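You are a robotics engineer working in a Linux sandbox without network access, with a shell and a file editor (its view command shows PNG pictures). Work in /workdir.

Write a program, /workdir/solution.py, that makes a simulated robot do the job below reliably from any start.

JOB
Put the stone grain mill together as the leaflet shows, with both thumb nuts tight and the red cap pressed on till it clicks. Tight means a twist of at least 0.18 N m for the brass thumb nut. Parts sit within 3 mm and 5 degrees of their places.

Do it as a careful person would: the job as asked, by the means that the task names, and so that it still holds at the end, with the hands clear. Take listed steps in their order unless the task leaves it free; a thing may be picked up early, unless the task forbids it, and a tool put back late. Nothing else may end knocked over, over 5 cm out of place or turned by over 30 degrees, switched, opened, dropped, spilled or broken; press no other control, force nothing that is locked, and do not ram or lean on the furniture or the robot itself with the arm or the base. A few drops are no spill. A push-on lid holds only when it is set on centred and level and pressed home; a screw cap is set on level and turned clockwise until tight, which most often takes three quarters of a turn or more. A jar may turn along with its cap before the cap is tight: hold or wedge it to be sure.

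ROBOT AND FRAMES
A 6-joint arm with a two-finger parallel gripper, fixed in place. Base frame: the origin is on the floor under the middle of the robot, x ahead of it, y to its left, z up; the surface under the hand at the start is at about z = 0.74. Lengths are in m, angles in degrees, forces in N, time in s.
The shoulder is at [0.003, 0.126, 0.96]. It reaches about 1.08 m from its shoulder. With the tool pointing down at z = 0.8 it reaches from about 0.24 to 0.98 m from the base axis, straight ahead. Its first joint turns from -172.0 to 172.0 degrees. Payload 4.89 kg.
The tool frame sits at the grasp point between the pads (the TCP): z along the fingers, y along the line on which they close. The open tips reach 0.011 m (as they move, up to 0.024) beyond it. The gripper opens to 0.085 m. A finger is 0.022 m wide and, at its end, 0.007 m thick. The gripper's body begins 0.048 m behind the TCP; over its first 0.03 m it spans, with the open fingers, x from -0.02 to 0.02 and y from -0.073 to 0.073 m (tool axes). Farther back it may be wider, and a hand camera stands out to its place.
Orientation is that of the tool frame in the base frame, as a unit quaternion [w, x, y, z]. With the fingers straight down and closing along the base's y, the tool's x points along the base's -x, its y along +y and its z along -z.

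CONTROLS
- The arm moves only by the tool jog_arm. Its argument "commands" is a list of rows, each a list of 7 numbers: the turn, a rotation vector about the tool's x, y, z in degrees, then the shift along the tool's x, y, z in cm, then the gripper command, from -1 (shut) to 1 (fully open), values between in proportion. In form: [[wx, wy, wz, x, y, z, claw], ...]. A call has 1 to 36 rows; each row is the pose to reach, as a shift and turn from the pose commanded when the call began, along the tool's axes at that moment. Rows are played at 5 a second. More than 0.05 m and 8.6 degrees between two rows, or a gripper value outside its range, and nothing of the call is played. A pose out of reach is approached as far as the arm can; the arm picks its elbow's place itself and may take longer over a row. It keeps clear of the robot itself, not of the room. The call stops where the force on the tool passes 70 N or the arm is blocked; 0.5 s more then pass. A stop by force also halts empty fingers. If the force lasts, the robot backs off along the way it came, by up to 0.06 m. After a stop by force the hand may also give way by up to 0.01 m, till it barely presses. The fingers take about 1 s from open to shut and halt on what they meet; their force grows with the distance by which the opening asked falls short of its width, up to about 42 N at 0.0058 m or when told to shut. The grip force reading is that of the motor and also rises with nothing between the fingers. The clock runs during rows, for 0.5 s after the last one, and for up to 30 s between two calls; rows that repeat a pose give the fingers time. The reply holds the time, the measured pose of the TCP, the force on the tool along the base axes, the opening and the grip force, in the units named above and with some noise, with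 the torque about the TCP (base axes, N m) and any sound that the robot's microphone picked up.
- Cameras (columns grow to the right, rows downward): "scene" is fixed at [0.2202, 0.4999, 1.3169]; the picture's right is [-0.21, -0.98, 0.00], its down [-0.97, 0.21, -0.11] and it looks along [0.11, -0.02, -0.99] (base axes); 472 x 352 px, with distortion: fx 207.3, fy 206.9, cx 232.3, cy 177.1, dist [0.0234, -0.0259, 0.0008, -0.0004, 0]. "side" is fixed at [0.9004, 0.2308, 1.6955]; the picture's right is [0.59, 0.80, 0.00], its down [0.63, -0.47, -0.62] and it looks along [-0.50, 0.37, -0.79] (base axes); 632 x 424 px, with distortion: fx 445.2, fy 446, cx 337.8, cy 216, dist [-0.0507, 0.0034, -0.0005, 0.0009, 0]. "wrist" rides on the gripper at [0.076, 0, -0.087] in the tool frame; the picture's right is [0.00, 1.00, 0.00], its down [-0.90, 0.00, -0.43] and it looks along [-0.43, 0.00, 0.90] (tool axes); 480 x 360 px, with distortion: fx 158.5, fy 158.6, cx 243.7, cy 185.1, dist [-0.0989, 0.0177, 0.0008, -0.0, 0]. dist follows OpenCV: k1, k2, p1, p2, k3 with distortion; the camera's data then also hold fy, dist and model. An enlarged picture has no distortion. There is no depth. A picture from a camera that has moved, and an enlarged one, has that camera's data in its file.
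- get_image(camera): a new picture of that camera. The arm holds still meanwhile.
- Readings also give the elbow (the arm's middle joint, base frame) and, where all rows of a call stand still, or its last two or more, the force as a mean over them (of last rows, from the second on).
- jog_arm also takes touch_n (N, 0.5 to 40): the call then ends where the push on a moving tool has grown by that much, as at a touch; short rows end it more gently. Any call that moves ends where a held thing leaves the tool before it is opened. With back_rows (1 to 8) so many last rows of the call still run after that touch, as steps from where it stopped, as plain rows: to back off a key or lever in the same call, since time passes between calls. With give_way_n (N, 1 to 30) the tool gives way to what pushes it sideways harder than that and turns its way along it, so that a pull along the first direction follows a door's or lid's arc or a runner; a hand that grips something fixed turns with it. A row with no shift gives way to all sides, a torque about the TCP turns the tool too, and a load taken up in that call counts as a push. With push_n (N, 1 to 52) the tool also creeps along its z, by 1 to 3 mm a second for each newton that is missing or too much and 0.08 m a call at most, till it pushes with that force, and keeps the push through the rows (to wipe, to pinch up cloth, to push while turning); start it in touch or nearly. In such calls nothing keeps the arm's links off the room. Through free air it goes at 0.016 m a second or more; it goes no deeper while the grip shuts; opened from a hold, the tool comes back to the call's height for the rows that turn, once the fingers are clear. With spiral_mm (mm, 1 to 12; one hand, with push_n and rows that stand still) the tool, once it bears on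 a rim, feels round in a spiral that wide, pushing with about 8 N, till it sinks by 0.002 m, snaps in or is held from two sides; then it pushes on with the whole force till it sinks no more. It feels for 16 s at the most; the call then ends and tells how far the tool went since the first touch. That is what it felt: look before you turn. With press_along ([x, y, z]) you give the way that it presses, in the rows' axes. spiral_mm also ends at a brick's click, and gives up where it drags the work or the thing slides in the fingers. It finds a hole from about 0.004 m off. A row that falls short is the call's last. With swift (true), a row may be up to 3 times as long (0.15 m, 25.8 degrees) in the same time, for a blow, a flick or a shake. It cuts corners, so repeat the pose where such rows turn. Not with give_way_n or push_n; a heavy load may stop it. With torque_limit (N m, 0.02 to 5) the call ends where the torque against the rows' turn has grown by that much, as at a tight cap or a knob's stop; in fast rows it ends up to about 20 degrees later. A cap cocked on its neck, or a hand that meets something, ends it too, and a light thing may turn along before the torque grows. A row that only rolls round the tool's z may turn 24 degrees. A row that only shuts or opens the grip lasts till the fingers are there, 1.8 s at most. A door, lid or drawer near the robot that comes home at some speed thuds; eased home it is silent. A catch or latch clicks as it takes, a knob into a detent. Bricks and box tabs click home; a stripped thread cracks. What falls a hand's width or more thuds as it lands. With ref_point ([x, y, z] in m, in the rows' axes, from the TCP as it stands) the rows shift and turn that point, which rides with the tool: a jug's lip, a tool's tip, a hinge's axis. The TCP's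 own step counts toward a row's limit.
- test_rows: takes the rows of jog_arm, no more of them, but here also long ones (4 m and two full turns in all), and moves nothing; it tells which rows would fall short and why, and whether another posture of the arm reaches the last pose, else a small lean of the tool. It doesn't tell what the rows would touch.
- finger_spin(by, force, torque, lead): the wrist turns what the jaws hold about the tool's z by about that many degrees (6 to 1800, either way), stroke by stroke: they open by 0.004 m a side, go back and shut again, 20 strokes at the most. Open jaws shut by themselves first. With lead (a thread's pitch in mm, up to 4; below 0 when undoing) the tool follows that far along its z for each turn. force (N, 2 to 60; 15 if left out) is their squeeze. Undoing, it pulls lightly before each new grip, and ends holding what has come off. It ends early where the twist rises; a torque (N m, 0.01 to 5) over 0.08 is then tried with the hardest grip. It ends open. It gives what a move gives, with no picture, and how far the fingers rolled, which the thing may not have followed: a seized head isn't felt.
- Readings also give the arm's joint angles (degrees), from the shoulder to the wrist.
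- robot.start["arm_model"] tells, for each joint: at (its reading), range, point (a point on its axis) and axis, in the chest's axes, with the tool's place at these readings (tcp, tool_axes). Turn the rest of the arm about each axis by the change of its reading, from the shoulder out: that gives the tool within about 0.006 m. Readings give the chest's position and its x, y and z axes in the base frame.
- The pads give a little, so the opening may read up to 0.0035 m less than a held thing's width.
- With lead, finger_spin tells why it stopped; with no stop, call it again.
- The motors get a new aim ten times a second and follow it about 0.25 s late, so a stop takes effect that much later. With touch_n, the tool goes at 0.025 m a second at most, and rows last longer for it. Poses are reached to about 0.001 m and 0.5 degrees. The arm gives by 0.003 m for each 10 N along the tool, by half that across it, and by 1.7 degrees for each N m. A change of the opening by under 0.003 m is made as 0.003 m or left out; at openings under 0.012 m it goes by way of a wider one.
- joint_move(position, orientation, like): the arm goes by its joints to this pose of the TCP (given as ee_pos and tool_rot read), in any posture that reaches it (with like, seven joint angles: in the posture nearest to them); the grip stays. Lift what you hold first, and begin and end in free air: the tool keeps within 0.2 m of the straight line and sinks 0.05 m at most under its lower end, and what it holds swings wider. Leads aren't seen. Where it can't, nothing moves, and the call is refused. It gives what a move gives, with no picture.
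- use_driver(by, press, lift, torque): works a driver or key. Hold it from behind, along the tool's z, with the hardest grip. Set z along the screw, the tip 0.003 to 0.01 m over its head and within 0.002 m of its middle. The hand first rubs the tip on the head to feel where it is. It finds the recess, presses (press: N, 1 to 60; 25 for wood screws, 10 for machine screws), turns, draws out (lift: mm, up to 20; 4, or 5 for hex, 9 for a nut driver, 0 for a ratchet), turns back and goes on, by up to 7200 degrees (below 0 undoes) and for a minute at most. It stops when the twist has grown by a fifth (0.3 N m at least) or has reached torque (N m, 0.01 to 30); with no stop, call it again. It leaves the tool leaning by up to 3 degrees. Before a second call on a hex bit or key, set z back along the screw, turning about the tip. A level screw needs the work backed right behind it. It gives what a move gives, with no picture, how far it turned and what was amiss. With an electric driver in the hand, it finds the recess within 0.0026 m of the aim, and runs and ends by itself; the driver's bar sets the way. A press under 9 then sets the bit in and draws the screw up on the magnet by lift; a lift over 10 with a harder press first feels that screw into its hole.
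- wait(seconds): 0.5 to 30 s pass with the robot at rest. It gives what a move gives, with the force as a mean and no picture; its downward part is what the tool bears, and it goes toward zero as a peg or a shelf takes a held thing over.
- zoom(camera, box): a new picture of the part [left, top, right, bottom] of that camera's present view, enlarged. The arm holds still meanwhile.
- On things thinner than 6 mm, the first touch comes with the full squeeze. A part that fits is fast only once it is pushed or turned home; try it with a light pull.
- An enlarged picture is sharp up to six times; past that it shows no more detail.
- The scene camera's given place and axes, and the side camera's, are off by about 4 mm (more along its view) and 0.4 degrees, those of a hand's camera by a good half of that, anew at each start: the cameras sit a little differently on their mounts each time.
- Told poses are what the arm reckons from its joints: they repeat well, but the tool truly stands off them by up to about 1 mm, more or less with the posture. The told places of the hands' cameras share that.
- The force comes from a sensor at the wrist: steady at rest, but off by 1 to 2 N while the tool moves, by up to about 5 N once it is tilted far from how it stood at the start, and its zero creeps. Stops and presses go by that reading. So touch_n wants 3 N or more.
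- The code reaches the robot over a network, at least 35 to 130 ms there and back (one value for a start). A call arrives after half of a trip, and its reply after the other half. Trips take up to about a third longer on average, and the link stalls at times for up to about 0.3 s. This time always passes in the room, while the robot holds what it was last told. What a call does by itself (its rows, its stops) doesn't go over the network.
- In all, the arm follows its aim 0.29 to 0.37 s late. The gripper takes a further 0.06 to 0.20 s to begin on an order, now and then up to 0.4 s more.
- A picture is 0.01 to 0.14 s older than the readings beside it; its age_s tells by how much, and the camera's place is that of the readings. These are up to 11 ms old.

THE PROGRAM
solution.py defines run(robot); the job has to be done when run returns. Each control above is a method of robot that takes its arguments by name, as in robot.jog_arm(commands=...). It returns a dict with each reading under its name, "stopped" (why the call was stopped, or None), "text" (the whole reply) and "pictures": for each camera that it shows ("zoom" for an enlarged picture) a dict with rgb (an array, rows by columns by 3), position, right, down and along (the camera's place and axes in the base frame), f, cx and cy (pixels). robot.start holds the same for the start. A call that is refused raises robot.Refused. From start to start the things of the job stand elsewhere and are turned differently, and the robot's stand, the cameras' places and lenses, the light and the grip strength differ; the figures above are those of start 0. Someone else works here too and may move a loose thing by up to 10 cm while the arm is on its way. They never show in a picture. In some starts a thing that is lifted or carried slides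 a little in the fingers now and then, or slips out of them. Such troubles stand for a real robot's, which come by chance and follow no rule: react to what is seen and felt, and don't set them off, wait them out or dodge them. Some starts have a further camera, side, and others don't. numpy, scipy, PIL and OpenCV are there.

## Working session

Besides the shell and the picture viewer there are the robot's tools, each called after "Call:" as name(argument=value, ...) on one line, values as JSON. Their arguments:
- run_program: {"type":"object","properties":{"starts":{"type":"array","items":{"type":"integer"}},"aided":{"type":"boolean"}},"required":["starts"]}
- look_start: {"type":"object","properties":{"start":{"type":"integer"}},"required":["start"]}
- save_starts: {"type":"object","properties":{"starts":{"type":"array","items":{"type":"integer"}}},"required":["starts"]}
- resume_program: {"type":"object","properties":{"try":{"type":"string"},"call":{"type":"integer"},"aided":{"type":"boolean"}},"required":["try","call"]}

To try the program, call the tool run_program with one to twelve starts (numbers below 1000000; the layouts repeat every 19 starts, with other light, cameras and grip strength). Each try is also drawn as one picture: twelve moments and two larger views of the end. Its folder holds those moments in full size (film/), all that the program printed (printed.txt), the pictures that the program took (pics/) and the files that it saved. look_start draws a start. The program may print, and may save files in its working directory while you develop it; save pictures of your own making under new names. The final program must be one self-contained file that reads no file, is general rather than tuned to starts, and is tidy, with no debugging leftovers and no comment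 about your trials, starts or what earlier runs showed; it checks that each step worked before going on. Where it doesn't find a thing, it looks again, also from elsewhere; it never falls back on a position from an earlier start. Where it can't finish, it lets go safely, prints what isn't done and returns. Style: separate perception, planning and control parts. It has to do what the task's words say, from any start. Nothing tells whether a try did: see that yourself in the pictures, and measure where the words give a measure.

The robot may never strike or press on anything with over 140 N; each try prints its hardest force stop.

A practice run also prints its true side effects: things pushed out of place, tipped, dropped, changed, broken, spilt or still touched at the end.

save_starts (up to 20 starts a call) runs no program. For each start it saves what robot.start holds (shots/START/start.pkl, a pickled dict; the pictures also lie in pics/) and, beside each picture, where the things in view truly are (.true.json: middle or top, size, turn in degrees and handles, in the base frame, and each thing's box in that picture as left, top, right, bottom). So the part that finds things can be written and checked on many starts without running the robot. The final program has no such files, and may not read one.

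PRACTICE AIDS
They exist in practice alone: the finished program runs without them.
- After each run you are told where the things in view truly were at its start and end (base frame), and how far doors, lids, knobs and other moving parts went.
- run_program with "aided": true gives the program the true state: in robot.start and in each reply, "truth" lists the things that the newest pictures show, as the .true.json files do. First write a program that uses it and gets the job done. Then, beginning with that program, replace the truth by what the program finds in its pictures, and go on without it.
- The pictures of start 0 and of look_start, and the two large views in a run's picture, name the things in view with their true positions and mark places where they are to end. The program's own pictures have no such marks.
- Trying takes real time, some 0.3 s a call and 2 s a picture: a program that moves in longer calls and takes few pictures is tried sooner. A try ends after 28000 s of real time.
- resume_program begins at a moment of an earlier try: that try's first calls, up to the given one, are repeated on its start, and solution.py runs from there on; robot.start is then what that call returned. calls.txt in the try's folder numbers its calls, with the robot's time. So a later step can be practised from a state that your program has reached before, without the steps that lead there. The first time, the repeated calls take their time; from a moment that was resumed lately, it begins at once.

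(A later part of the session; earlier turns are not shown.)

```bash
cd /workdir; cat src/0_head.py src/a_geometry.py src/b_shapes.py
```

```text
"""Puts the stone grain mill together, step by step as its leaflet shows."""
from collections import namedtuple
from functools import cached_property, lru_cache

import cv2
import numpy as np
from numpy.linalg import inv, norm
from scipy.ndimage import gaussian_filter1d
from scipy.spatial.transform import Rotation

# ======================================================================================
# Geometry: poses and simple solids
# ======================================================================================

MM = 1e-3
DEGREE = np.pi / 180
UP = np.array([0.0, 0.0, 1.0])
SAME = np.eye(4)


def shift(x=0.0, y=0.0, z=0.0):
    pose = np.eye(4)
    pose[:3, 3] = x, y, z
    return pose


def nudge(step):
    """The pose given by three shifts (m) and a rotation vector (rad)."""
    pose = shift(*step[:3])
    pose[:3, :3] = cv2.Rodrigues(np.array(step[3:], float))[0]
    return pose


def turn(axis, degrees):
    return nudge(np.eye(6)[3 + "xyz".index(axis)] * degrees * DEGREE)


def about(point, change):
    """A change of pose, made about the given point instead of the origin."""
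    return shift(*point) @ change @ shift(*np.negative(point))


def step_between(first, second):
    """Shift (m) and rotation vector (rad) that lead from one pose to another, in the axes of the first."""
    change = inv(first) @ second
    return np.r_[change[:3, 3], Rotation.from_matrix(change[:3, :3]).as_rotvec()]


def straight(first, last, gap, degrees=7.0):
    """Poses on the straight way from one pose to another, without the first."""
    step = step_between(first, last)
    count = int(max(norm(step[:3]) / gap, norm(step[3:]) / (degrees * DEGREE))) + 1
    return [first @ nudge(step * (index + 1) / count) for index in range(count)]


def carry(pose, points):
    """Points, given in the frame of a pose (or of a stack of poses), in the frame outside it."""
    offset = pose[:3, 3] if pose.ndim == 2 else pose[:, None, :3, 3]
    return points @ np.swapaxes(pose[..., :3, :3], -1, -2) + offset


def components(pose, points):
    """Like carry, but as separate arrays of x, y and z."""
    return (pose[:3, :3] @ points.reshape(-1, 3).T + pose[:3, 3:]).reshape(3, *points.shape[:-1])


def unit(vectors):
    return vectors / np.maximum(norm(vectors, axis=-1, keepdims=True), 1e-12)


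def heading(pose):
    return np.arctan2(pose[1, 0], pose[0, 0]) / DEGREE


def angle_between(first, second):
    return np.arccos(np.clip(unit(first) @ unit(second), -1, 1)) / DEGREE


def spaced(first, last, gap):
    """Evenly spread values from first to last, no further apart than the gap."""
    return np.linspace(first, last, int(np.ceil(norm(np.subtract(last, first)) / gap - 1e-9)) + 1)


def grid(*axes):
    return np.stack(np.meshgrid(*axes), -1).reshape(-1, len(axes))


def within_slab(starts, rays, low, high):
    """From where to where (0 to 1) each ray lies between two bounds."""
    rays = np.where(np.abs(rays) < 1e-9, 1e-9, rays)
    first, second = (low - starts) / rays, (high - starts) / rays
    return np.maximum(np.minimum(first, second), 0), np.minimum(np.maximum(first, second), 1)


class Block:
    """A box, given by its spans along x, y and z in mm."""

    def __init__(self, x, y, z, at=SAME, paint=None):
        spans = np.array([x, y, z], float) * MM
        self.at, self.paint = at @ shift(*spans.mean(axis=1)), paint
        self.back = inv(self.at)
        self.half = np.ptp(spans, axis=1) / 2

    def distance(self, points):
        over = np.abs(components(self.back, points)) - self.half[:, None]
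        return norm(np.maximum(over, 0), axis=0) + np.minimum(over.max(axis=0), 0)

    def crosses(self, starts, ends, slack):
        """Which segments go deeper into the box than the slack."""
        starts, ends = carry(self.back, starts), carry(self.back, ends)
        enter, leave = within_slab(starts, ends - starts, slack - self.half, self.half - slack)
        return np.maximum.reduce(list(enter.T)) < np.minimum.reduce(list(leave.T))

    def skin(self, gap):
        points = grid(*[spaced(-half, half, gap) for half in self.half])
        return carry(self.at, points[(np.abs(points) > self.half - 1e-9).any(axis=1)])


class Round:
    """A rod, tube or funnel along z, in mm; a radius is one value or a pair for the lower and upper end."""

    def __init__(self, z, outer, inner=0.0, at=SAME, paint=None):
        self.z = np.array(z, float) * MM
        self.outer = np.broadcast_to(outer, 2) * MM
        self.inner = np.broadcast_to(inner, 2) * MM
        self.at, self.back, self.paint = at, inv(at), paint
        self.flare = np.diff(self.outer)[0] / np.diff(self.z)[0]

    def distance(self, points):
        x, y, height = components(self.back, points)
        radius = np.sqrt(x * x + y * y)
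        across = radius - np.interp(height, self.z, self.outer)
        if self.inner.any():
            across = np.maximum(across, np.interp(height, self.z, self.inner) - radius)
        across /= np.hypot(1, self.flare)
        along = np.maximum(self.z[0] - height, height - self.z[1])
        return norm(np.maximum([across, along], 0), axis=0) + np.minimum(np.maximum(across, along), 0)

    def crosses(self, starts, ends, slack):
        """Which segments go deeper into the wall than the slack."""
        starts = carry(self.back, starts)
        rays = carry(self.back, ends) - starts
        enter, leave = within_slab(starts[:, 2], rays[:, 2], self.z[0] + slack, self.z[1] - slack)

        def beyond(share, radii):
            x, y, z = (starts + share[:, None] * rays).T
            return np.hypot(x, y) - np.interp(z, self.z, radii)

        speed = np.hypot(rays[:, 0], rays[:, 1]) + 1e-9
        nearest = -np.sum(starts[:, :2] * rays[:, :2], axis=1) / speed ** 2
        slope = np.clip(self.flare * rays[:, 2] / speed, -0.999999, 0.999999)
        deepest = nearest + beyond(nearest, (0, 0)) * slope / np.sqrt(1 - slope ** 2) / speed
        hits = (enter < leave) & (beyond(np.clip(deepest, enter, leave), self.outer) < -slack)
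        if self.inner.any():
            hits &= np.maximum(beyond(enter, self.inner), beyond(leave, self.inner)) > slack
        return hits

    def skin(self, gap):
        corners = np.c_[np.r_[self.inner[0], self.outer, self.inner[::-1]], self.z[[0, 0, 1, 1, 0]]]
        sides = zip(corners, corners[1:] if self.inner.any() else corners[1:4])
        rings = []
        for radius, height in np.vstack([spaced(first, last, gap)[:-1] for first, last in sides]):
            angles = spaced(0, 2 * np.pi, min(gap / (radius + 1e-9), np.pi / 4))[:-1]
            rings.append(np.c_[radius * np.cos(angles), radius * np.sin(angles), np.full(len(angles), height)])
        return carry(self.at, np.vstack(rings))


def strut(first, last, width, thick):
    """A block between two points (mm) that lie in the y-z plane or, with the same y, in the x-z plane."""
    along = np.subtract(last, first, dtype=float)
    across = np.array([1.0, 0, 0] if along[1] else [0, 1.0, 0])
    at = shift(*np.multiply(first, MM))
    at[:3, :3] = np.c_[across, np.cross(unit(along), across), unit(along)]
    return Block((-width / 2, width / 2), (-thick / 2, thick / 2), (0, norm(along)), at)


class Body:
    """Solids that move as one."""

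    def __init__(self, solids):
        self.solids = solids
        corners = np.vstack([solid.skin(1.0) for solid in solids])
        self.low, self.high = corners.min(axis=0), corners.max(axis=0)
        self.middle = (self.low + self.high) / 2
        self.radius = norm(corners - self.middle, axis=1).max()

    @lru_cache(maxsize=200)
    def skin(self, gap):
        points = np.vstack([solid.skin(gap) for solid in self.solids])
        return points[self.distance(points) > -0.5 * MM]

    def distance(self, points, matters=0.03, pose=SAME):
        """Distance to the body at a pose, negative inside; beyond `matters` only a lower bound."""
        local = components(inv(pose), points).reshape(3, -1)
        result = norm(np.maximum(np.maximum(self.low[:, None] - local, local - self.high[:, None]), 0), axis=0)
        near = result < matters
        if near.any():
            close = local[:, near].T
            result[near] = np.min([solid.distance(close) for solid in self.solids], axis=0)
        return result.reshape(points.shape[:-1])

    def hides(self, points, eye):
        """Which of the points the body hides from the eye."""
        rays = unit(eye - points)
        near = norm(np.cross(self.middle - points, rays), axis=1) < self.radius
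        hidden = np.zeros(len(points), bool)
        if near.any():
            starts, ends = points[near] + 1.2 * MM * rays[near], eye - 25 * MM * rays[near]
            hidden[near] = np.any([solid.crosses(starts, ends, 0.2 * MM) for solid in self.solids], axis=0)
        return hidden


# ======================================================================================
# Shapes, in mm: the hand, the workplace, and the mill's parts as they stand when fitted
# ======================================================================================

OPEN = 85 * MM
PAD_HALF_WIDTH = 11 * MM
CAMERA_IN_HAND = np.array([76, 0, -87]) * MM
LENS = shift(*CAMERA_IN_HAND) @ turn("y", -25.5)


def tip_reach(width):
    """How far the fingertips reach beyond the TCP at an opening; they swing on links."""
    return np.sqrt((57.5 * MM) ** 2 - (width / 2 - 5.7 * MM) ** 2) - 33 * MM


@lru_cache(maxsize=60)
def _hand(width):
    gap, tip = width / 2, tip_reach(width * MM) / MM
    solids = []
    for side in (1, -1):
        joint, knuckle = (0, side * (gap + 25.5), tip - 51), (0, side * (55 + width / 7.5), -66)
        solids += [Block((-11, 11), (side * gap, side * (gap + 7.5)), (tip - 37.5, tip)),
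                   Block((-8, 8), (side * gap, side * (gap + 14)), (tip - 37.5, tip - 7)),
                   strut((0, side * (gap + 8), tip - 33), joint, 17, 13),
                   strut((0, side * (gap + 7.5), tip - 40), (0, side * 13, -80), 39, 12),
                   strut(joint, knuckle, 27, 14), strut(knuckle, (0, side * 30, -84), 27, 16)]
    return Body(solids + [Block((-20, 20), (-40, 40), (-100, -55)), Round((-100, -78), (38, 26)),
                          Round((-200, -100), 40), Block((-46, -20), (-15, 15), (-125, -80)),
                          strut((37, 0, -122), (72, 0, -104), 14, 12), Block((-13, 13), (-13, 13), (-26, -1), LENS)])


def hand_body(width):
    """The gripper and its camera in the tool frame, at an opening."""
    return _hand(int(np.clip(round(width / MM), 0, 85)))


def circle(radius, z, x=0.0, y=0.0, arc=(0, 360), at=SAME):
    """Points and tangents along a round edge."""
    count = int(np.clip((arc[1] - arc[0]) * DEGREE * radius / 1.5, 20, 90))
    angles = np.linspace(*arc, count, endpoint=False) * DEGREE
    cos, sin, zero = np.cos(angles), np.sin(angles), np.zeros(count)
    points = carry(at, np.c_[x + radius * cos, y + radius * sin, z + zero] * MM)
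    return points, np.c_[-sin, cos, zero] @ at[:3, :3].T


def line(first, last, at=SAME):
    """Points and tangents along a straight edge."""
    first, last = carry(at, np.array([first, last]) * MM)
    count = int(np.clip(norm(last - first) / (1.5 * MM), 6, 30))
    shares = (np.arange(count)[:, None] + 1) / (count + 1)
    return first + shares * (last - first), np.tile(unit(last - first), (count, 1))


def rectangle(x, y, z, corner=0.0, at=SAME):
    """The four straight edges of a rectangle, short of its rounded corners."""
    return ([line((x[0] + corner, side, z), (x[1] - corner, side, z), at) for side in y] +
            [line((side, y[0] + corner, z), (side, y[1] - corner, z), at) for side in x])


def square(half, z):
    return rectangle((-half, half), (-half, half), z)


def lying(height, roll=90):
    """The rest of a part that lies on its side, its origin that high above the ground."""
    return shift(z=height * MM) @ turn("x", roll)


class Model:
    """A shape: its solids, the edges that show in pictures, and the round solids whose flanks show.

    It looks the same after a turn by `period` degrees about its z (0: after any turn).
    `rests` are the poses in which it may stand or lie on level ground.
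    """

    def __init__(self, name, solids, edges, flanks=(), period=360, rests=(SAME,)):
        self.name, self.body, self.edges = name, Body(solids), edges
        self.flanks, self.period, self.rests = [solids[index] for index in flanks], period, rests
        self.height = self.body.high[2]

    @cached_property
    def dabs(self):
        """(paint, points) pairs that cover the painted solids."""
        return [(solid.paint, solid.skin(self.body.radius / 9)) for solid in self.body.solids if solid.paint]

    def edges_from(self, eye):
        """All edge points and tangents as they lie for an eye at the given place."""
        edges = list(self.edges)
        for solid in self.flanks:
            x, y, z = carry(solid.back, eye)
            cosine = (solid.outer[0] + solid.flare * (z - solid.z[0])) / (np.hypot(x, y) + 1e-9)
            for side in (-1, 1) if abs(cosine) < 0.7 else ():
                angle = np.arctan2(y, x) + side * np.arccos(cosine)
                ends = np.c_[solid.outer * np.cos(angle), solid.outer * np.sin(angle), solid.z]
                edges.append(line(*ends / MM, solid.at))
        return np.vstack([edge[0] for edge in edges]), np.vstack([edge[1] for edge in edges])

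    def turned(self, pose, step=10):
        """All poses in which the shape lies just as in the given one."""
        return [pose @ turn("z", angle) for angle in range(0, 360, self.period or step)]


TABLE_HEIGHT = 0.74
POSTS = (68, -68)
PLATE, SHOULDER, POST_TOP = 61.8, 121.8, 198.8
KNOB_AXIS = shift(z=18.5 * MM) @ turn("x", 90)
CRANK_KNOB = shift(89 * MM)
SHEET = turn("x", 60)

BOARD = Model("board", [Block((-419, 419), (-169, 169), (-12, -2), paint="board")],
              rectangle((-419, 419), (-169, 169), 0), period=180)
LEAFLET = Model("leaflet", [Block((-210, 210), (0, 297), (-4, 0), SHEET, "paper"), Block((-210, 210), (0, 195), (-4, 0))],
                rectangle((-210, 210), (0, 297), 0, at=SHEET))
# The table top, and the space beside and behind the board that is left to other things.
TABLE = Model("table", [Block((-900, 900), (-200, 460), (-60, -13)), Block((-900, 900), (450, 500), (0, 900)),
                        Block((-900, -500), (-200, 460), (-11, 110)), Block((520, 900), (-200, 460), (-11, 70)),
                        Block((-900, -280), (240, 460), (-11, 110))], [])
CORRIDOR = Model("way of the flour catcher", [Block((-65, 65), (-200, -70), (0, 100))], [])
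HOLDER = Model("holder", [Block((-27, 163), (-28, 28), (0, 20), paint="beech")],
               [*rectangle((-27, 163), (-28, 28), 20, 3), circle(7.8, 20), circle(12, 20, 56.2)])
STAND = Model(
    "stand",
    [*[Round(z, radius, at=shift(x * MM)) for x in POSTS
       for z, radius in (((PLATE, SHOULDER), 8.9), ((SHOULDER, POST_TOP - 1), 4))],
     Block((-85, 85), (-70, 70), (46, PLATE), paint="beech"), Block((-85, 85), (-70, 70), (0, 6.4)),
     Block((-83, -35.1), (-68.2, 68.2), (0, 46)), Block((35.1, 83), (-68.2, 68.2), (0, 46)),
     Block((-36, 36), (19, 68.2), (0, 46)), Round((PLATE, PLATE + 3.5), 53.9, 50.3),
     Block((-10, 10), (30.5, 36), (PLATE, PLATE + 4)), Block((-10, 10), (-36, -30.5), (PLATE, PLATE + 4))],
    [*rectangle((-85, 85), (-70, 70), PLATE, 6), circle(10.3, PLATE), circle(53.9, PLATE), circle(50.3, PLATE),
     circle(3.9, PLATE, 22, -31.55), circle(3.9, PLATE, -22, -31.55),
     *[circle(radius, z, x) for x in POSTS for radius, z in ((8.9, SHOULDER), (3, POST_TOP))],
     *[line((x, -68.2, 6.4), (x, -68.2, 46)) for x in (35.1, -35.1)],
     *[line((-35, -70, z), (35, -70, z)) for z in (6.4, 46)]],
    flanks=range(4))
DRAWER = Model(
    "flour catcher",
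    [Round((53.6, 62), 9.2, at=KNOB_AXIS, paint="brass"), Round((43, 53.6), 5, at=KNOB_AXIS),
     Block((-33.7, 33.7), (-43.2, 43.2), (0, 3), paint="beech"),
     *[Block((side * 30.3, side * 33.7), (-43.2, 43.2), (0, 36)) for side in (1, -1)],
     *[Block((-33.7, 33.7), (side * 39.8, side * 43.2), (0, 36)) for side in (1, -1)]],
    [*rectangle((-33.7, 33.7), (-43.2, 43.2), 36, 3), *rectangle((-30.3, 30.3), (-39.8, 39.8), 36, 1),
     *rectangle((-33.7, 33.7), (-43.2, 43.2), 0, 3), circle(9.2, 53.6, at=KNOB_AXIS), circle(9.2, 61.4, at=KNOB_AXIS)],
    flanks=(0, 1))
BUSH = Model("bronze bush", [Round((14, 26), 14, 7.3, paint="bronze"), Round((0, 14), 9.8, paint="bronze")],
             [circle(14, 25.5), circle(8.3, 26), circle(14, 14)], flanks=(0, 1), period=0)
BED = Model(
    "bed stone",
    [Round((0, 20), 29.8, 14.6, paint="stone"), *[Round((0, 20), 5.8, at=turn("z", angle) @ shift(30 * MM))
                                                  for side in (0, 180) for angle in range(side - 48, side + 49, 12)]],
    [circle(14.6, 20), *[edge for z in (0, 20) for side in (1, -1) for edge in
                         (circle(35.8, z, arc=(side * 90 + 36, side * 90 + 144)),
                          line((-19, side * 29.8, z), (19, side * 29.8, z)))]],
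    period=180)
SPINDLE = Model(
    "spindle", [Round((159, 167), 3.5), Round((0, 22), 7), Block((-4.9, 4.9), (-4.9, 4.9), (22, 159), paint="mirror")],
    [circle(2.7, 168), circle(3.5, 167.2), circle(7, 21), circle(7, 1), *square(4, 159), *square(4.9, 158),
     *[line((x, y, z), (x, y, z + 66)) for x in (4.8, -4.8) for y in (4.8, -4.8) for z in (26, 92)]],
    flanks=(0,), period=90)
RING = Model("white ring", [Round((0, 9), 12.4, 7.5, paint="white")],
             [circle(12.4, 8.7), circle(7.6, 9), circle(12.4, 0.3)], flanks=(0,), period=0)
RUNNER = Model("runner stone", [Round((0, 18), 35.8, 5.2, paint="stone"), Round((18, 32), 14.6, 5.2, paint="steel")],
               [circle(35.8, 18), circle(35.8, 0), circle(14.6, 32), *square(5.2, 32),
                circle(3.8, 18, 19.4), circle(3.8, 18, -19.4)], flanks=(0, 1), period=180)
CASING = Model("casing", [Round((0, 58), 49, 40.5, paint="beech")],
               [circle(49, 56), circle(40.5, 56.5), circle(49, 0)], flanks=(0,), period=0)
HOPPER = Model("hopper", [Round((38, 52), 50, 48, paint="copper"), Round((8, 38), (22, 50), (20, 48), paint="copper"),
                          Round((5, 8), 48.4, 20), Round((0, 5), 40, 38)],
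               [circle(50, 52), circle(50, 38), circle(48.4, 8), circle(20, 8)], flanks=(0,), period=0)
SLEEVE = Model("sleeve", [Round((0, 50), 8.9, 4.6, paint="black")],
               [circle(8.9, 49.5), circle(4.6, 50), circle(8.9, 0.5)], flanks=(0,), period=0)
BRIDGE = Model("bridge bar", [Block((-83, 83), (-14, 14), (0, 12), paint="walnut")],
               [*rectangle((-83, 83), (-14, 14), 11.5, 4), *rectangle((-83, 83), (-14, 14), 0.5, 4),
                *[circle(4.7, 12, x) for x in POSTS], circle(7.2, 12)], period=180)
NUT = Model("thumb nut", [Round((4, 15), 13.8, 4.4, paint="brass"), Round((0, 4), 10, 4.4)],
            [circle(13.8, 14.5), circle(4.4, 15), circle(13.8, 4)], flanks=(0,), period=0)
CRANK = Model(
    "crank",
    [Round((0, 28), 11.2, 5.2, paint="black"), Round((28, 34), (7, 12.55), at=CRANK_KNOB),
     Round((34, 62), 12.55, at=CRANK_KNOB, paint="beech"), Round((62, 69.5), (12.55, 7), at=CRANK_KNOB, paint="beech"),
     Block((9, 99.7), (-6.4, 6.4), (21, 27.3), paint="black")],
    [circle(11.2, 0), circle(11.2, 27.8, arc=(40, 320)), *square(5.25, 27.8), *square(5.25, 0), circle(7, 69.4, 89),
     *[line((13, y, z), (98, y, z)) for y in (6.4, -6.4) for z in (21, 27.3)],
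     *[line((99.7, -6.4, z), (99.7, 6.4, z)) for z in (21, 27.3)]],
    flanks=range(4), rests=(SAME, lying(11.1, 87.4), lying(11.1, -87.4)))
CAP = Model("red cap", [Round((0, 12.6), 11.9, paint="red"), Round((12.6, 15), (11.9, 10), paint="red")],
            [circle(11.9, 12.6), circle(10, 15), circle(11.9, 0)], flanks=(0,), period=0)
```

```bash
cd /workdir; cat src/c_vision.py src/d_search.py
```

```text
# ======================================================================================
# Perception: fitting a shape's edges to pictures
# ======================================================================================

class Camera:
    """What all views share: the camera's true place relative to its told place, and the colour of the board."""

    SPREAD = np.array([3 * MM] * 3 + [0.3 * DEGREE] * 3)

    def __init__(self):
        self.correction = SAME
        self.board_colour = np.array([165.0, 140.0, 105.0])


def tint(colours):
    """Brightness, redness and yellowness, as logarithms."""
    return (np.log(colours + 8) @ np.array([[1 / 3, 1, 0], [1 / 3, -1, 1], [1 / 3, 0, -1]])).astype(np.float32)


def camera_pose(picture):
    pose = shift(*picture["position"])
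    pose[:3, :3] = Rotation.from_matrix(np.c_[picture["right"], picture["down"], picture["along"]]).as_matrix()
    return pose


class View:
    """One undistorted picture, the place it was taken from, and the (body, pose) pairs that the arm held before it."""

    def __init__(self, picture, camera, blockers=()):
        self.told, self.camera, self.blockers = camera_pose(picture), camera, list(blockers)
        self.lens = np.array([[picture["f"], 0, picture["cx"]],
                              [0, picture.get("fy", picture["f"]), picture["cy"]], [0, 0, 1]])
        self.rgb = picture["rgb"].astype(np.float32)

    @property
    def pose(self):
        return self.told @ self.camera.correction

    @property
    def eye(self):
        return self.pose[:3, 3]

    @cached_property
    def slopes(self):
        """The picture's structure tensor (xx, xy, yy), as contrast per pixel."""
        smooth = cv2.GaussianBlur(self.rgb, (0, 0), 0.9)
        level = cv2.GaussianBlur(self.rgb.mean(axis=2), (0, 0), 2.5)[..., None] + 25
        dx, dy = (cv2.Sobel(smooth, cv2.CV_32F, *order, scale=1 / 8) / level for order in ((1, 0), (0, 1)))
        return np.dstack([(dx * dx).sum(axis=2), (dx * dy).sum(axis=2), (dy * dy).sum(axis=2)])

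    @cached_property
    def _tints(self):
        return tint(cv2.GaussianBlur(self.rgb, (0, 0), 1.2))

    def tints(self, pixels=None):
        """The tints of the picture, or of some pixels in it, relative to the board's."""
        return (self._tints if pixels is None else self.sample(pixels, self._tints)) - tint(self.camera.board_colour)

    def pixels(self, points, pose=None):
        local = carry(inv(self.pose if pose is None else pose), points) @ self.lens.T
        return local[..., :2] / np.maximum(local[..., 2:], 1e-3)

    def scale(self, point):
        """Pixels to the metre at a point."""
        return self.lens[0, 0] / max(carry(inv(self.pose), point)[2], 0.02)

    def sample(self, pixels, image=None):
        flat = pixels.reshape(len(pixels), -1, 2).astype(np.float32)
        values = cv2.remap(self.rgb if image is None else image, flat, None, cv2.INTER_LINEAR,
                           borderMode=cv2.BORDER_REPLICATE)
        return values.reshape(*pixels.shape[:-1], -1)

    def shows(self, points, blockers=()):
        """Which points are in the picture and not hidden."""
        pixels = self.pixels(points)
        shown = ((pixels >= 3) & (pixels < np.array(self.rgb.shape[1::-1]) - 4)).all(axis=-1)
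        for body, pose in [*blockers, *self.blockers]:
            if shown.any():
                back = inv(pose)
                shown[shown] = ~body.hides(carry(back, points[shown]), carry(back, self.eye))
        return shown


def edge_likeness(tensor, normal):
    """From 0 to 1: how plainly a structure tensor shows an edge with the given normal."""
    x, y = normal[..., 0], normal[..., 1]
    across = tensor[..., 0] * x * x + 2 * tensor[..., 1] * x * y + tensor[..., 2] * y * y
    contrast = np.sqrt(np.maximum(across - 3 * (tensor[..., 0] + tensor[..., 2] - across), 0))
    return contrast / (contrast + 0.05)


class Sighting:
    """The edge points of a model that one view should show, and where it does show them."""

    def __init__(self, view, model, pose, others=()):
        points, tangents = model.edges_from(carry(inv(pose), view.eye))
        shown = view.shows(carry(pose, points), [(model.body, pose), *others])
        self.view, self.points, self.tangents = view, points[shown], tangents[shown]
        self.found = self.normals = self.weights = None
        self.scale = view.scale(carry(pose, self.points.mean(axis=0) if shown.any() else model.body.middle))

    def __len__(self):
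        return len(self.points)

    def expected(self, pose):
        pixels = self.view.pixels(carry(pose, self.points))
        along = unit(self.view.pixels(carry(pose, self.points + 0.1 * MM * self.tangents)) - pixels)
        return pixels, np.c_[-along[:, 1], along[:, 0]]

    def slide(self, pose, reach):
        """Match the outline as a whole, moved about the picture by up to `reach` metres."""
        pixels, normals = self.expected(pose)
        span = reach * self.scale
        moves = grid(*[spaced(-span, span, max(1.0, span / 24))] * 2)
        some = slice(None, None, len(self) // 250 + 1)
        tensors = self.view.sample(pixels[some, None] + moves, self.view.slopes)
        scores = edge_likeness(tensors, normals[some, None]).mean(axis=0)
        best = moves[np.argmax(scores * (1 - 0.15 * np.sum(moves ** 2, axis=1) / span ** 2))]
        self.found, self.normals, self.weights = pixels + best, normals, np.ones(len(self))

    def seek(self, pose, span):
        """Match each point with the plainest edge within about `span` pixels across it."""
        pixels, normals = self.expected(pose)
        across = np.arange(-np.ceil(span) - 4, np.ceil(span) + 4.1, 0.5)
        width = np.clip(0.5 * MM * self.scale, 1, 3)
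        along = np.linspace(-width, width, 5)[:, None, None] * np.c_[normals[:, 1], -normals[:, 0]]
        lines = pixels[:, None] + across[:, None] * normals[:, None]
        profiles = np.mean([self.view.sample(lines + offset[:, None]) for offset in along], axis=0)
        contrast = norm(gaussian_filter1d(profiles, 1.6, axis=1, order=1), axis=2) * 2
        contrast /= profiles.mean(axis=(1, 2))[:, None] + 25
        peaks = (contrast >= np.roll(contrast, 1, 1)) & (contrast > np.roll(contrast, -1, 1))
        peaks &= np.abs(across) < span + 1.5
        best = np.argmax(peaks * np.sqrt(contrast) * np.exp(-0.5 * (across / span) ** 2), axis=1)
        rows = np.arange(len(self))
        left, middle, right = (contrast[rows, np.clip(best + k, 0, len(across) - 1)] for k in (-1, 0, 1))
        offsets = across[best] + 0.25 * (right - left) / np.maximum(2 * middle - left - right, 1e-9)
        self.weights = peaks[rows, best] * middle ** 2 / (middle ** 2 + 0.04 ** 2)
        self.found, self.normals = pixels + np.where(self.weights > 0, offsets, 0)[:, None] * normals, normals

    def misses(self, pose, seen_from=None):
        return np.sum((self.view.pixels(carry(pose, self.points), seen_from) - self.found) * self.normals, axis=1)

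    def apart(self, first, second):
        """How far apart, in metres, the outlines of two poses lie in the picture."""
        pixels, normals = self.expected(first)
        return np.sqrt(np.mean(np.sum((self.expected(second)[0] - pixels) * normals, axis=1) ** 2)) / self.scale

    def common_errors(self):
        """How the misses change with errors that the whole outline shares: two small shifts and a swelling."""
        offsets = self.found - self.found.mean(axis=0)
        swelling = np.sum(offsets * self.normals, axis=1) / norm(offsets, axis=1).mean()
        return np.vstack([0.08 * self.normals.T, 0.15 * swelling]) * MM * self.scale

    def support(self, pose):
        """For each point, from 0 to 1: how well the picture bears it out."""
        pixels, normals = self.expected(pose)
        across = np.array([-1, -0.5, 0, 0.5, 1])[:, None] * max(0.7, 0.3 * MM * self.scale)
        tensors = self.view.sample(pixels[:, None] + across * normals[:, None], self.view.slopes)
        return edge_likeness(tensors, normals[:, None]).max(axis=1)


def leeway(x, y, z, roll, pitch, yaw):
    """How far a pose may be off: three shifts in mm and three turns in degrees."""
    return np.array([x * MM, y * MM, z * MM, roll * DEGREE, pitch * DEGREE, yaw * DEGREE]) + 1e-7


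def adjust(sightings, pose, belief, spread, pivot, tolerance, camera):
    """Weighted least squares for a pose, and for the camera's correction if a camera is given."""
    probes = [nudge(step) for step in np.eye(6) * 1e-5]
    spread = np.r_[spread, camera.SPREAD] if camera else spread
    for _ in range(3):
        frame = pose @ pivot
        strayed = step_between(belief @ pivot, frame)
        if camera:
            strayed = np.r_[strayed, step_between(SAME, camera.correction)]
        matrix, vector = np.diag(spread ** -2.0), -strayed / spread ** 2
        for sighting in sightings:
            misses = sighting.misses(pose)
            moved = [sighting.misses(frame @ probe @ inv(pivot)) for probe in probes]
            if camera:
                moved += [sighting.misses(pose, sighting.view.pose @ probe) for probe in probes]
            slopes, common = (np.array(moved) - misses) / 1e-5, sighting.common_errors()
            weights = sighting.weights / (1 + (misses / tolerance) ** 2) ** 2 * min(1, 60 / len(sighting)) / 0.5 ** 2
            shared = np.linalg.solve((common * weights) @ common.T + np.eye(3), common * weights)
            gains = slopes * weights - (slopes * weights) @ common.T @ shared
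            matrix += gains @ slopes.T
            vector -= gains @ misses
        step = np.linalg.solve(matrix, vector)
        pose = frame @ nudge(step[:6]) @ inv(pivot)
        if camera:
            camera.correction = camera.correction @ nudge(step[6:])
    return pose


def fit(model, pose, views, spread, reach=0.0, pivot=SAME, others=(), camera=None, belief=None):
    """The pose near the given one that best explains the views, and its support from 0 to 1.

    The pose strays from the belief (by default the given pose) by about `spread`, in the frame `pivot` of the model.
    The outline is first sought within `reach` metres. `others` are (body, pose) pairs that may hide it.
    The support is NaN where the views show too little of the model.
    """
    belief = pose if belief is None else belief

    def sight():
        return [seen for seen in (Sighting(view, model, pose, others) for view in views) if len(seen) >= 12]

    if reach:
        sightings = sight()
        for sighting in sightings:
            sighting.slide(pose, reach)
        pose = adjust(sightings, pose, belief, spread, pivot, 50.0, camera)
    sightings = sight()
    if not sightings:
        return pose, np.nan
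    for span in (4.0, 3.0, 2.0, 1.5, 1.5):
        for sighting in sightings:
            sighting.seek(pose, span)
        pose = adjust(sightings, pose, belief, spread, pivot, span, camera)
    return pose, float(np.concatenate([sighting.support(pose) for sighting in sightings]).mean())


# ======================================================================================
# Perception: searching pictures for shapes that rest on level ground
# ======================================================================================

# Middle and spread of brightness, redness and yellowness, as in View.tints.
PAINTS = {
    "beech": ((-0.2, 0.12, 0.15), (0.25, 0.055, 0.08)),
    "black": ((-0.88, -0.06, -0.17), (0.25, 0.06, 0.08)),
    "board": ((0.0, 0.0, 0.0), (0.25, 0.05, 0.06)),
    "brass": ((-0.4, 0.12, 0.49), (0.35, 0.09, 0.13)),
    "bronze": ((-0.5, 0.2, 0.31), (0.35, 0.07, 0.11)),
    "copper": ((-0.85, 0.46, 0.1), (0.3, 0.16, 0.1)),
    "mirror": ((-0.3, 0.05, 0.0), (0.4, 0.1, 0.13)),
    "paper": ((0.05, -0.09, -0.17), (0.25, 0.05, 0.04)),
    "red": ((-0.55, 0.69, -0.08), (0.25, 0.16, 0.07)),
    "steel": ((0.0, -0.1, -0.19), (0.35, 0.06, 0.07)),
    "stone": ((-0.03, -0.09, -0.17), (0.25, 0.04, 0.045)),
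    "walnut": ((-0.75, 0.19, 0.02), (0.2, 0.07, 0.08)),
    "white": ((0.28, -0.11, -0.17), (0.14, 0.04, 0.04)),
}


def paint_likeness(tints, paint):
    middle, spread = np.array(PAINTS[paint], np.float32)
    return 1 / (1 + (np.sum(((tints - middle) / spread) ** 2, axis=-1) / 6) ** 2)


def paint_support(model, pose, views, others=()):
    """From 0 to 1: how well the views show the model's paints where the pose puts them."""
    likeness = [np.zeros(1)]
    for paint, points in model.dabs:
        points = carry(pose, points)
        for view in views:
            shown = points[view.shows(points, [(model.body, pose), *others])]
            if len(shown):
                likeness.append(paint_likeness(view.tints(view.pixels(shown)), paint))
    return np.concatenate(likeness).mean()


@lru_cache(maxsize=None)
def outline_from_above(model, rest):
    """Points and directions of the edges that show from above when a model lies in one of its rests."""
    pose = model.rests[rest]
    points, tangents = model.edges_from(carry(inv(pose), 10 * UP))
    eyes = carry(inv(pose), np.array([[1, 0, 3], [0, 1, 3], [-1, 0, 3], [0, -1, 3]]))
    tangents = tangents @ pose[:3, :3].T
    shown = (np.sum([model.body.hides(points, eye) for eye in eyes], axis=0) <= 1) & (np.abs(tangents[:, 2]) < 0.9)
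    some = np.flatnonzero(shown)[::shown.sum() // 100 + 1]
    return carry(pose, points[some]), np.arctan2(tangents[some, 1], tangents[some, 0])


@lru_cache(maxsize=None)
def paints_from_above(model, rest):
    """(paint, point) pairs on the faces that show from above when a model lies in one of its rests."""
    pose, dabs = model.rests[rest], []
    up = pose[2, :3]
    for solid in model.body.solids:
        if solid.paint in PAINTS:
            points = solid.skin(max(1.5 * MM, model.body.radius / 30))
            points = points[~model.body.hides(points, 10 * up) & (solid.distance(points + MM * up) > 0.5 * MM)]
            for aside in np.vstack([pose[:2, :3], -pose[:2, :3]]) * 1.2 * MM:
                points = points[solid.crosses(points + aside + 0.01 * up, points + aside - 0.01 * up, 0)]
            some = np.random.default_rng(0).permutation(carry(pose, points))[:20]
            dabs += [(solid.paint, point) for point in some]
    return dabs


class Evidence:
    """Maps, over one view, of edges that run in given level directions and of paints."""

    DIRECTIONS = 8

    def __init__(self, view, blur):
        self.view, self.maps, self.blur = view, {}, blur
        rows, columns = view.rgb.shape[:2]
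        self.pixels = grid(np.arange(columns), np.arange(rows)).reshape(rows, columns, 2).astype(np.float32)
        coarse = self.pixels[3::6, 3::6]
        rays = np.dstack([coarse, np.ones(coarse.shape[:2])]).reshape(-1, 3) @ inv(view.lens).T
        clear = view.shows(carry(view.pose, 0.25 * rays)).reshape(coarse.shape[:2]).astype(np.float32)
        self.maps["seen"] = cv2.resize(cv2.erode(clear, np.ones((3, 3))), (columns, rows))
        self.tints = view.tints()

    def __getitem__(self, key):
        if key not in self.maps:
            likeness = paint_likeness(self.tints, key) if key in PAINTS else self._edges(key)
            self.maps[key] = likeness.astype(np.float32) * self.maps["seen"]
        return self.maps[key]

    def _edges(self, direction):
        angle = direction * np.pi / self.DIRECTIONS
        vanishing = self.view.lens @ self.view.pose[:3, :3].T @ [np.cos(angle), np.sin(angle), 0]
        along = unit(vanishing[:2] - self.pixels * vanishing[2])
        likeness = edge_likeness(self.view.slopes, along[..., ::-1] * [-1, 1])
        return cv2.dilate(likeness.astype(np.float32), np.ones((self.blur, self.blur)))


class Mosaic:
    """The evidence of several views, laid over each other on level grids above a patch of ground."""

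    def __init__(self, views, low, high, ground, cell=2 * MM):
        self.low, self.ground, self.cell, self.layers = np.array(low), ground, cell, {}
        self.size = np.ceil((np.array(high) - low) / cell).astype(int)
        blurs = [cell * view.lens[0, 0] / (view.eye[2] - ground) for view in views]
        self.evidence = [Evidence(view, 2 * max(1, round(blur / 2)) + 1) for view, blur in zip(views, blurs)]

    def _total(self, key, level):
        corner = shift(*self.low, self.ground + 2 * self.cell * level)
        total = np.zeros(self.size[::-1], np.float32)
        for evidence in self.evidence:
            onto = evidence.view.lens @ (inv(evidence.view.pose) @ corner)[:3, [0, 1, 3]] * [self.cell, self.cell, 1]
            total += cv2.warpPerspective(evidence[key], onto, tuple(self.size), flags=cv2.WARP_INVERSE_MAP | 1)
        return total

    def _layer(self, key, height):
        level = round(height / (2 * self.cell))
        if ("seen", level) not in self.layers:
            self.layers["seen", level] = self._total("seen", level) + 0.3
        if (key, level) not in self.layers:
            self.layers[key, level] = (self._total(key, level) + 0.05) / self.layers["seen", level]
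        return self.layers[key, level]

    def _mean(self, keys, points):
        """For each cell, the mean evidence at the points as they lie around it."""
        total = np.zeros(self.size[::-1], np.float32)
        for key, point in zip(keys, points):
            x, y = np.clip(np.round(point[:2] / self.cell).astype(int), 1 - self.size, self.size - 1)
            total[max(-y, 0):self.size[1] - max(y, 0), max(-x, 0):self.size[0] - max(x, 0)] += \
                self._layer(key, point[2])[max(y, 0):self.size[1] + min(y, 0), max(x, 0):self.size[0] + min(x, 0)]
        return total / len(points) if len(points) else total + 1

    def likely_poses(self, model, rest, count, yaws=None):
        """The poses in which a model in one of its rests agrees best with the evidence."""
        points, angles = outline_from_above(model, rest)
        dabs = paints_from_above(model, rest)
        middle = points.mean(axis=0) * [1, 1, 0]
        period = model.period if np.allclose(np.abs(model.rests[rest][2, 2]), 1) else 360
        gap = min(1.8 * self.cell / norm((points - middle)[:, :2], axis=1).max() / DEGREE, 10)
        peaks = []
        for yaw in spaced(*(yaws or (0, period)), gap):
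            pose = turn("z", yaw) @ shift(*-middle)
            directions = np.round((angles / np.pi + yaw / 180) * Evidence.DIRECTIONS).astype(int) % Evidence.DIRECTIONS
            scores = self._mean(directions, carry(pose, points))
            scores *= self._mean([paint for paint, _ in dabs], [carry(pose, point) for _, point in dabs]) + 0.1
            for _ in range(count):
                _, score, _, cell = cv2.minMaxLoc(scores)
                cv2.circle(scores, cell, 5, 0, -1)
                peaks.append((score, shift(*self.low + self.cell * np.array(cell), self.ground) @ pose))
        poses = []
        for _, pose in sorted(peaks, key=lambda peak: -peak[0]):
            placed = carry(pose, points)
            twins = [other @ turn("z", angle) for other in poses for angle in range(0, 360, period or 360)]
            if all(norm(placed - carry(twin, points), axis=1).mean() > 6 * self.cell for twin in twins):
                poses.append(pose)
                if len(poses) == count:
                    break
        return [pose @ model.rests[rest] for pose in poses]
```

```bash
cd /workdir; cat src/e_scene.py src/f_kinematics.py
```

```text
# ======================================================================================
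# Perception: what stands where
# ======================================================================================

class Thing:
    """Something in the room. Its pose is kept relative to what bears it: the room (None), the stand or the arm."""

    def __init__(self, model):
        self.model, self.local, self.bearer, self.missing = model, None, None, True

    @property
    def pose(self):
        return self.local if self.bearer is None else self.bearer.pose @ self.local

    @property
    def middle(self):
        return carry(self.pose, self.model.body.middle)

    def put(self, pose, bearer=None):
        self.local, self.bearer, self.missing = pose if bearer is None else inv(bearer.pose) @ pose, bearer, False


def solids_of(things):
    return [(thing.model.body, thing.pose) for thing in things]


class Find(namedtuple("Find", "model pose edges paint shown")):
    """A fitted pose, how well the pictures bear out its edges and its paints, and what share of it they show."""

    @property
    def sure(self):
        return self.edges > 0.5 and self.paint > 0.25 and self.shown > 0.2

    @property
    def score(self):
        return np.nan_to_num(self.edges) + 0.3 * self.paint


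def best_of(finds):
    return max(finds, key=lambda find: find.score)


def examine(model, pose, views, spreads, reach=0.0, pivot=None, others=(), belief=None):
    """Fit a model with the first of the spreads, or with a later, looser one that does clearly better."""
    pivot = shift(*model.body.middle) if pivot is None else pivot
    best, support = None, np.nan
    for spread in spreads:
        fitted, edges = fit(model, pose, views, spread, reach, pivot, others, belief=belief)
        if best is None or edges > support + 0.025:
            best, support = fitted, edges
    shown = max(len(Sighting(view, model, best, others)) for view in views) / sum(len(edge[0]) for edge in model.edges)
    return Find(model, best, support, paint_support(model, best, views, others), shown)


# Turns by which a part may be mistaken from afar.
LOOKALIKES = {SPINDLE: (22, 45, 67), RUNNER: range(15, 180, 15)}


class Scene:
    """The things of the job, as last seen."""

    RESTING = leeway(4, 4, 0.8, 0.3, 0.3, 5), leeway(4, 4, 4, 4, 4, 5)

    def __init__(self):
        self.camera = Camera()
        self.fixtures = self.board, self.table, self.leaflet = Thing(BOARD), Thing(TABLE), Thing(LEAFLET)
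        self.board.local = shift(z=TABLE_HEIGHT + 11 * MM)
        self.stand, self.holder = Thing(STAND), Thing(HOLDER)
        self.parts = [Thing(model) for model in (DRAWER, BUSH, BED, SPINDLE, RING, RUNNER, CASING, HOPPER,
                                                 SLEEVE, SLEEVE, BRIDGE, NUT, NUT, CRANK, CAP)]

    @property
    def ground(self):
        return self.board.pose[2, 3]

    @property
    def loose(self):
        """The things that stand by themselves, found or not."""
        return [thing for thing in (self.stand, self.holder, *self.parts) if thing.bearer is None]

    @property
    def missing(self):
        return [thing for thing in self.loose if thing.missing]

    @property
    def mill(self):
        return [self.stand, *[part for part in self.parts if part.bearer is self.stand]]

    def standing(self, *without):
        """Everything with a known place that isn't in the hand."""
        return [thing for thing in (*self.fixtures, self.stand, self.holder, *self.parts)
                if not thing.missing and thing.bearer in (None, self.stand) and thing not in without]

    def hiding(self, *without):
        return solids_of(self.standing(self.board, self.table, *without))

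    def find_board(self, views, base):
        """Look for the board all round the robot's base. Its y is made to point away from the robot."""
        mosaic = Mosaic(views, base[:2] - 1.1, base[:2] + 1.1, self.ground, cell=6 * MM)
        find = best_of([examine(BOARD, pose, views, [leeway(10, 10, 3, 0, 0, 3)], 10 * MM)
                        for pose in mosaic.likely_poses(BOARD, 0, 4)])
        if find.edges > 0.45 and find.paint > 0.3:
            self._set_board(max(BOARD.turned(find.pose), key=lambda pose: pose[:3, 1] @ (pose[:3, 3] - base)))

    def _set_board(self, pose):
        self.board.put(pose)
        self.table.put(pose)

    def refit_board(self, views, z_spread):
        """Correct the board's pose, and take its colour as the measure for all others."""
        self._set_board(fit(BOARD, self.board.pose, views, leeway(8, 8, z_spread, 0, 0, 2), 10 * MM)[0])
        points = carry(self.board.pose, grid(spaced(-0.4, 0.4, 0.02), spaced(-0.15, 0.15, 0.02), [0]))
        colours = [view.sample(view.pixels(points))[view.shows(points)] for view in views]
        self.camera.board_colour = np.median(np.vstack(colours), axis=0)

    def find_leaflet(self, views):
        behind, yaw = carry(self.board.pose, np.array([0, 0.3, -7 * MM])), heading(self.board.pose)
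        mosaic = Mosaic(views, behind[:2] - 0.7, behind[:2] + 0.7, behind[2], cell=5 * MM)
        find = best_of([examine(LEAFLET, pose, views, [leeway(12, 12, 2, 0, 0, 5)], 15 * MM)
                        for pose in mosaic.likely_poses(LEAFLET, 0, 12, (yaw - 40, yaw + 40))])
        if find.edges > 0.6:
            self.leaflet.put(find.pose)

    def calibrate(self, views):
        """Find the camera's true place, the stand's front and the board's height from views all round the stand."""
        for reach in (8 * MM, 0.0):
            pose, _ = fit(STAND, self.stand.pose, views, leeway(6, 6, 6, 0.1, 0.1, 2), reach, camera=self.camera)
            find = best_of([examine(STAND, pose @ turn("z", yaw), views, [leeway(2, 2, 2, 0.1, 0.1, 1)])
                            for yaw in (0, 180)])
            self.stand.put(find.pose)
        if find.sure:
            self._set_board(shift(z=find.pose[2, 3] - self.ground) @ self.board.pose)
        self.stand.missing = not find.sure

    def search(self, views, things, near=None):
        """Look for missing things near a point, or all over the board."""
        corners = carry(self.board.pose, grid([-0.48, 0.48], [-0.22, 0.26], [0])) if near is None else [near - 0.2, near + 0.2]
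        mosaic = Mosaic(views, np.min(corners, axis=0)[:2], np.max(corners, axis=0)[:2], self.ground)
        others, finds = self.hiding(self.holder), []
        for model in dict.fromkeys(thing.model for thing in things):
            poses = [pose for rest in range(len(model.rests)) for pose in mosaic.likely_poses(model, rest, 5)]
            if model is SPINDLE and not self.holder.missing:
                poses = [self.holder.pose @ shift(z=4 * MM) @ turn("z", yaw) for yaw in (0, 22, 45, 67)]
            finds += [examine(model, pose, views, self.RESTING, 4 * MM, others=others) for pose in poses]
        for find in sorted(finds, key=lambda find: -find.score):
            wanted = [thing for thing in things if thing.missing and thing.model is find.model]
            if wanted and find.sure and self._has_room(find):
                wanted[0].put(find.pose)

    def _has_room(self, find):
        """Whether a find is clear of the things already known; the holder's holes may take a part."""
        points = carry(find.pose, find.model.body.skin(5 * MM))
        known = self.hiding(self.holder) if find.model in (SPINDLE, CRANK) else self.hiding()
        return all(np.mean(body.distance(points, MM, pose) < 0) < 0.03 and
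                   norm(carry(pose, body.middle) - points.mean(axis=0)) > 8 * MM for body, pose in known)

    def confirm(self, thing, views, reach=6 * MM):
        """Correct the pose of a loose thing from new views; it counts as missing if they show it elsewhere."""
        others = self.hiding(thing, self.holder)
        find = examine(thing.model, thing.pose, views, self.RESTING, reach, others=others)
        find = best_of([find, *[examine(thing.model, find.pose @ about(thing.model.body.middle, turn("z", yaw)), views,
                                        self.RESTING, others=others) for yaw in LOOKALIKES.get(thing.model, ())]])
        thing.missing = not (find.edges > 0.5 and find.paint > 0.1)
        if not thing.missing:
            thing.put(find.pose)
        return not thing.missing

    def review(self, view, around):
        """Mark as missing the loose things near a point that the view should show plainly, and doesn't."""
        for thing in self.loose:
            if not thing.missing and norm((thing.middle - around)[:2]) < 0.22 and thing is not self.holder:
                find = examine(thing.model, thing.pose, [view], [leeway(2, 2, 1, 0.3, 0.3, 2)], 3 * MM,
                               others=self.hiding(thing, self.holder))
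                thing.missing = find.shown > 0.4 and find.score < 0.42

    def confirm_mill(self, wide, close, guide):
        """Correct the stand's pose from wide views, then the pose of the guiding part from close ones."""
        stand = self.stand
        level, others = shift(*stand.pose[:2, 3], self.ground) @ turn("z", heading(stand.pose)), self.hiding(stand)
        find = examine(STAND, level, wide + close, [leeway(3, 3, 0.5, 0.05, 0.05, 2)], others=others)
        if not find.edges > 0.45:
            find = examine(STAND, level, wide, [leeway(6, 6, 0.5, 0.05, 0.05, 4)], 12 * MM, others=others)
        stand.missing = not find.edges > 0.4
        if stand.missing:
            return False
        stand.put(find.pose)
        if guide is not stand:
            spread = leeway(0.6, 0.6, 0.5, 0.3, 0.3, 4) if guide.model is SPINDLE else leeway(0.7, 0.7, 0.5, 0.1, 0.1, 0)
            find = examine(guide.model, guide.pose, close, [spread], 4 * MM, SAME, self.hiding(guide))
            if find.edges > 0.4:
                guide.put(find.pose, stand)
        return True
# ======================================================================================
# Planning: the arm's joints and what the arm has to keep clear of
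# ======================================================================================

class Kinematics:
    """The arm's joints: the base turn, three parallel joints, and the two joints of the wrist."""

    COMFORT = np.array([[-100, 118], [-50, 100], [14, 152], [45, 225], [25, 155], [-168, 168]])
    # The robot's mast stands behind the arm: base turns, and how far the upper arm may lean back at them.
    MAST = (20, 26, 70, 100, 118), (-50, -13, -12, -3, 5)

    def __init__(self, start):
        model = start["arm_model"]
        used = [0, 1, 3, 4, 5, 6]
        points, axes = np.array(model["point"])[used], np.array(model["axis"])[used]
        self.root = points[0] + np.array(start["chest position"])
        self.upper, self.fore = norm(np.cross(np.diff(points[1:4], axis=0), axes[1]), axis=1)
        self.wrist = abs((points[5] - points[4]) @ axes[4])
        self.aside = (points[4] - points[0]) @ axes[1]
        self.tool = (np.array(model["tcp"]) - points[4]) @ axes[5]

    @staticmethod
    def _axes(base):
        zero = np.zeros_like(base)
        return np.stack([np.cos(base), np.sin(base), zero], -1), np.stack([-np.sin(base), np.cos(base), zero], -1)

    def chain(self, joints):
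        """Tool poses, and points along the forearm and wrist, for rows of joint angles."""
        base, lift, elbow, pitch, swing, roll = np.transpose(joints) * DEGREE
        out, side = self._axes(base)

        def leaning(angle):
            return np.sin(angle)[:, None] * out + np.cos(angle)[:, None] * UP

        links = [self.root + self.upper * leaning(lift) + share * self.fore * leaning(lift + elbow)
                 for share in np.linspace(0, 1, 7)]
        links += [links[-1] + share * self.aside * side for share in (0.5, 1, 1.2)]
        link = leaning(lift + elbow - pitch + np.pi / 2)
        links += [links[-2] + share * self.wrist * link for share in (0.5, 1)]
        z = np.cos(swing)[:, None] * side + np.sin(swing)[:, None] * leaning(lift + elbow - pitch + np.pi)
        x = -np.cos(roll)[:, None] * link - np.sin(roll)[:, None] * np.cross(z, link)
        poses = np.tile(SAME, (len(base), 1, 1))
        poses[:, :3] = np.stack([x, np.cross(z, x), z, links[-1] + self.tool * z], -1)
        return poses, np.stack(links, 1)

    def solve(self, poses):
        """Joint angles (elbow up) for a stack of tool poses; NaN where out of reach."""
        poses = np.asarray(poses)
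        x, z = poses[:, :3, 0], poses[:, :3, 2]
        centre = poses[:, :3, 3] - self.tool * z - self.root
        with np.errstate(invalid="ignore"):
            base = np.arctan2(centre[:, 1], centre[:, 0]) - np.arcsin(self.aside / norm(centre[:, :2], axis=1))
            out, side = self._axes(base)
            swing = np.arccos(np.sum(z * side, axis=1))
            slope = np.pi / 2 - np.arctan2(np.sum(z * out, axis=1), -z[:, 2])
            link = np.sin(slope)[:, None] * out + np.cos(slope)[:, None] * UP
            centre = centre - self.wrist * link
            ahead, above = np.sum(centre * out, axis=1), centre[:, 2]
            squares = ahead ** 2 + above ** 2 - self.upper ** 2 - self.fore ** 2
            elbow = np.arccos(squares / (2 * self.upper * self.fore))
        lift = np.arctan2(ahead, above) - np.arctan2(self.fore * np.sin(elbow), self.upper + self.fore * np.cos(elbow))
        roll = np.arctan2(-np.sum(x * np.cross(z, link), axis=1), -np.sum(x * link, axis=1))
        return np.stack([base, lift, elbow, lift + elbow + np.pi / 2 - slope, swing, roll], -1) / DEGREE

    def strain(self, joints):
        """A cost for each row of joint angles: small in the middle of their ranges, infinite outside."""
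        base, lift, elbow, pitch = joints.T[:4]
        tucked = 152 - 0.7 * (lift + elbow - pitch - 30) - elbow
        slack = np.c_[np.minimum(joints - self.COMFORT[:, 0], self.COMFORT[:, 1] - joints),
                      2 * (lift - np.interp(base, *self.MAST)), 2 * tucked]
        cost = 0.5 * np.sum(np.maximum(1 - slack / 20, 0) ** 2, axis=1)
        return np.where((slack >= 0).all(axis=1), cost, np.inf)

    def sweep(self, first, last):
        """Tool poses, close enough to be rows of a move, as the joints turn evenly from one pose to another."""
        ends = self.solve([first, last])
        count = int(np.abs(ends[1] - ends[0]).max() / 7) + 1
        while True:
            poses = self.chain(np.linspace(*ends, count + 1))[0]
            steps = np.array([step_between(*pair) for pair in zip(poses, poses[1:])])
            excess = max(norm(steps[:, :3], axis=1).max() / 0.025, norm(steps[:, 3:], axis=1).max() / (7.5 * DEGREE))
            if excess <= 1:
                return list(poses[1:])
            count = int(count * excess) + 1


AMPLE = 10 * MM


def gaps_to(things, points, margins):
    """For each set of points and each thing: how far the points stay beyond their margins, up to AMPLE."""
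    gaps = np.full((len(points), len(things)), AMPLE)
    matters = np.max(margins) + AMPLE
    spread = components(SAME, points)
    low, high = spread.min(axis=2).T - matters, spread.max(axis=2).T + matters
    for index, (body, pose) in enumerate(solids_of(things)):
        middle, half = carry(pose, body.middle), np.abs(pose[:3, :3]) @ (body.high - body.middle)
        near = ((low < middle + half) & (high > middle - half)).all(axis=1)
        if near.any():
            gaps[near, index] = np.minimum((body.distance(points[near], matters, pose) - margins).min(axis=1), AMPLE)
    return gaps


@lru_cache(maxsize=100)
def hand_probes(opening):
    """Points on the hand, denser towards the fingertips, and the margin that each has to keep."""
    body = hand_body(opening)
    fine, coarse = body.skin(4 * MM), body.skin(11 * MM)
    points = np.vstack([fine[fine[:, 2] > 0], coarse[coarse[:, 2] <= 0]])
    return points, 0.5 * MM + 0.03 * (body.high[2] - points[:, 2] - 10 * MM).clip(0)
```

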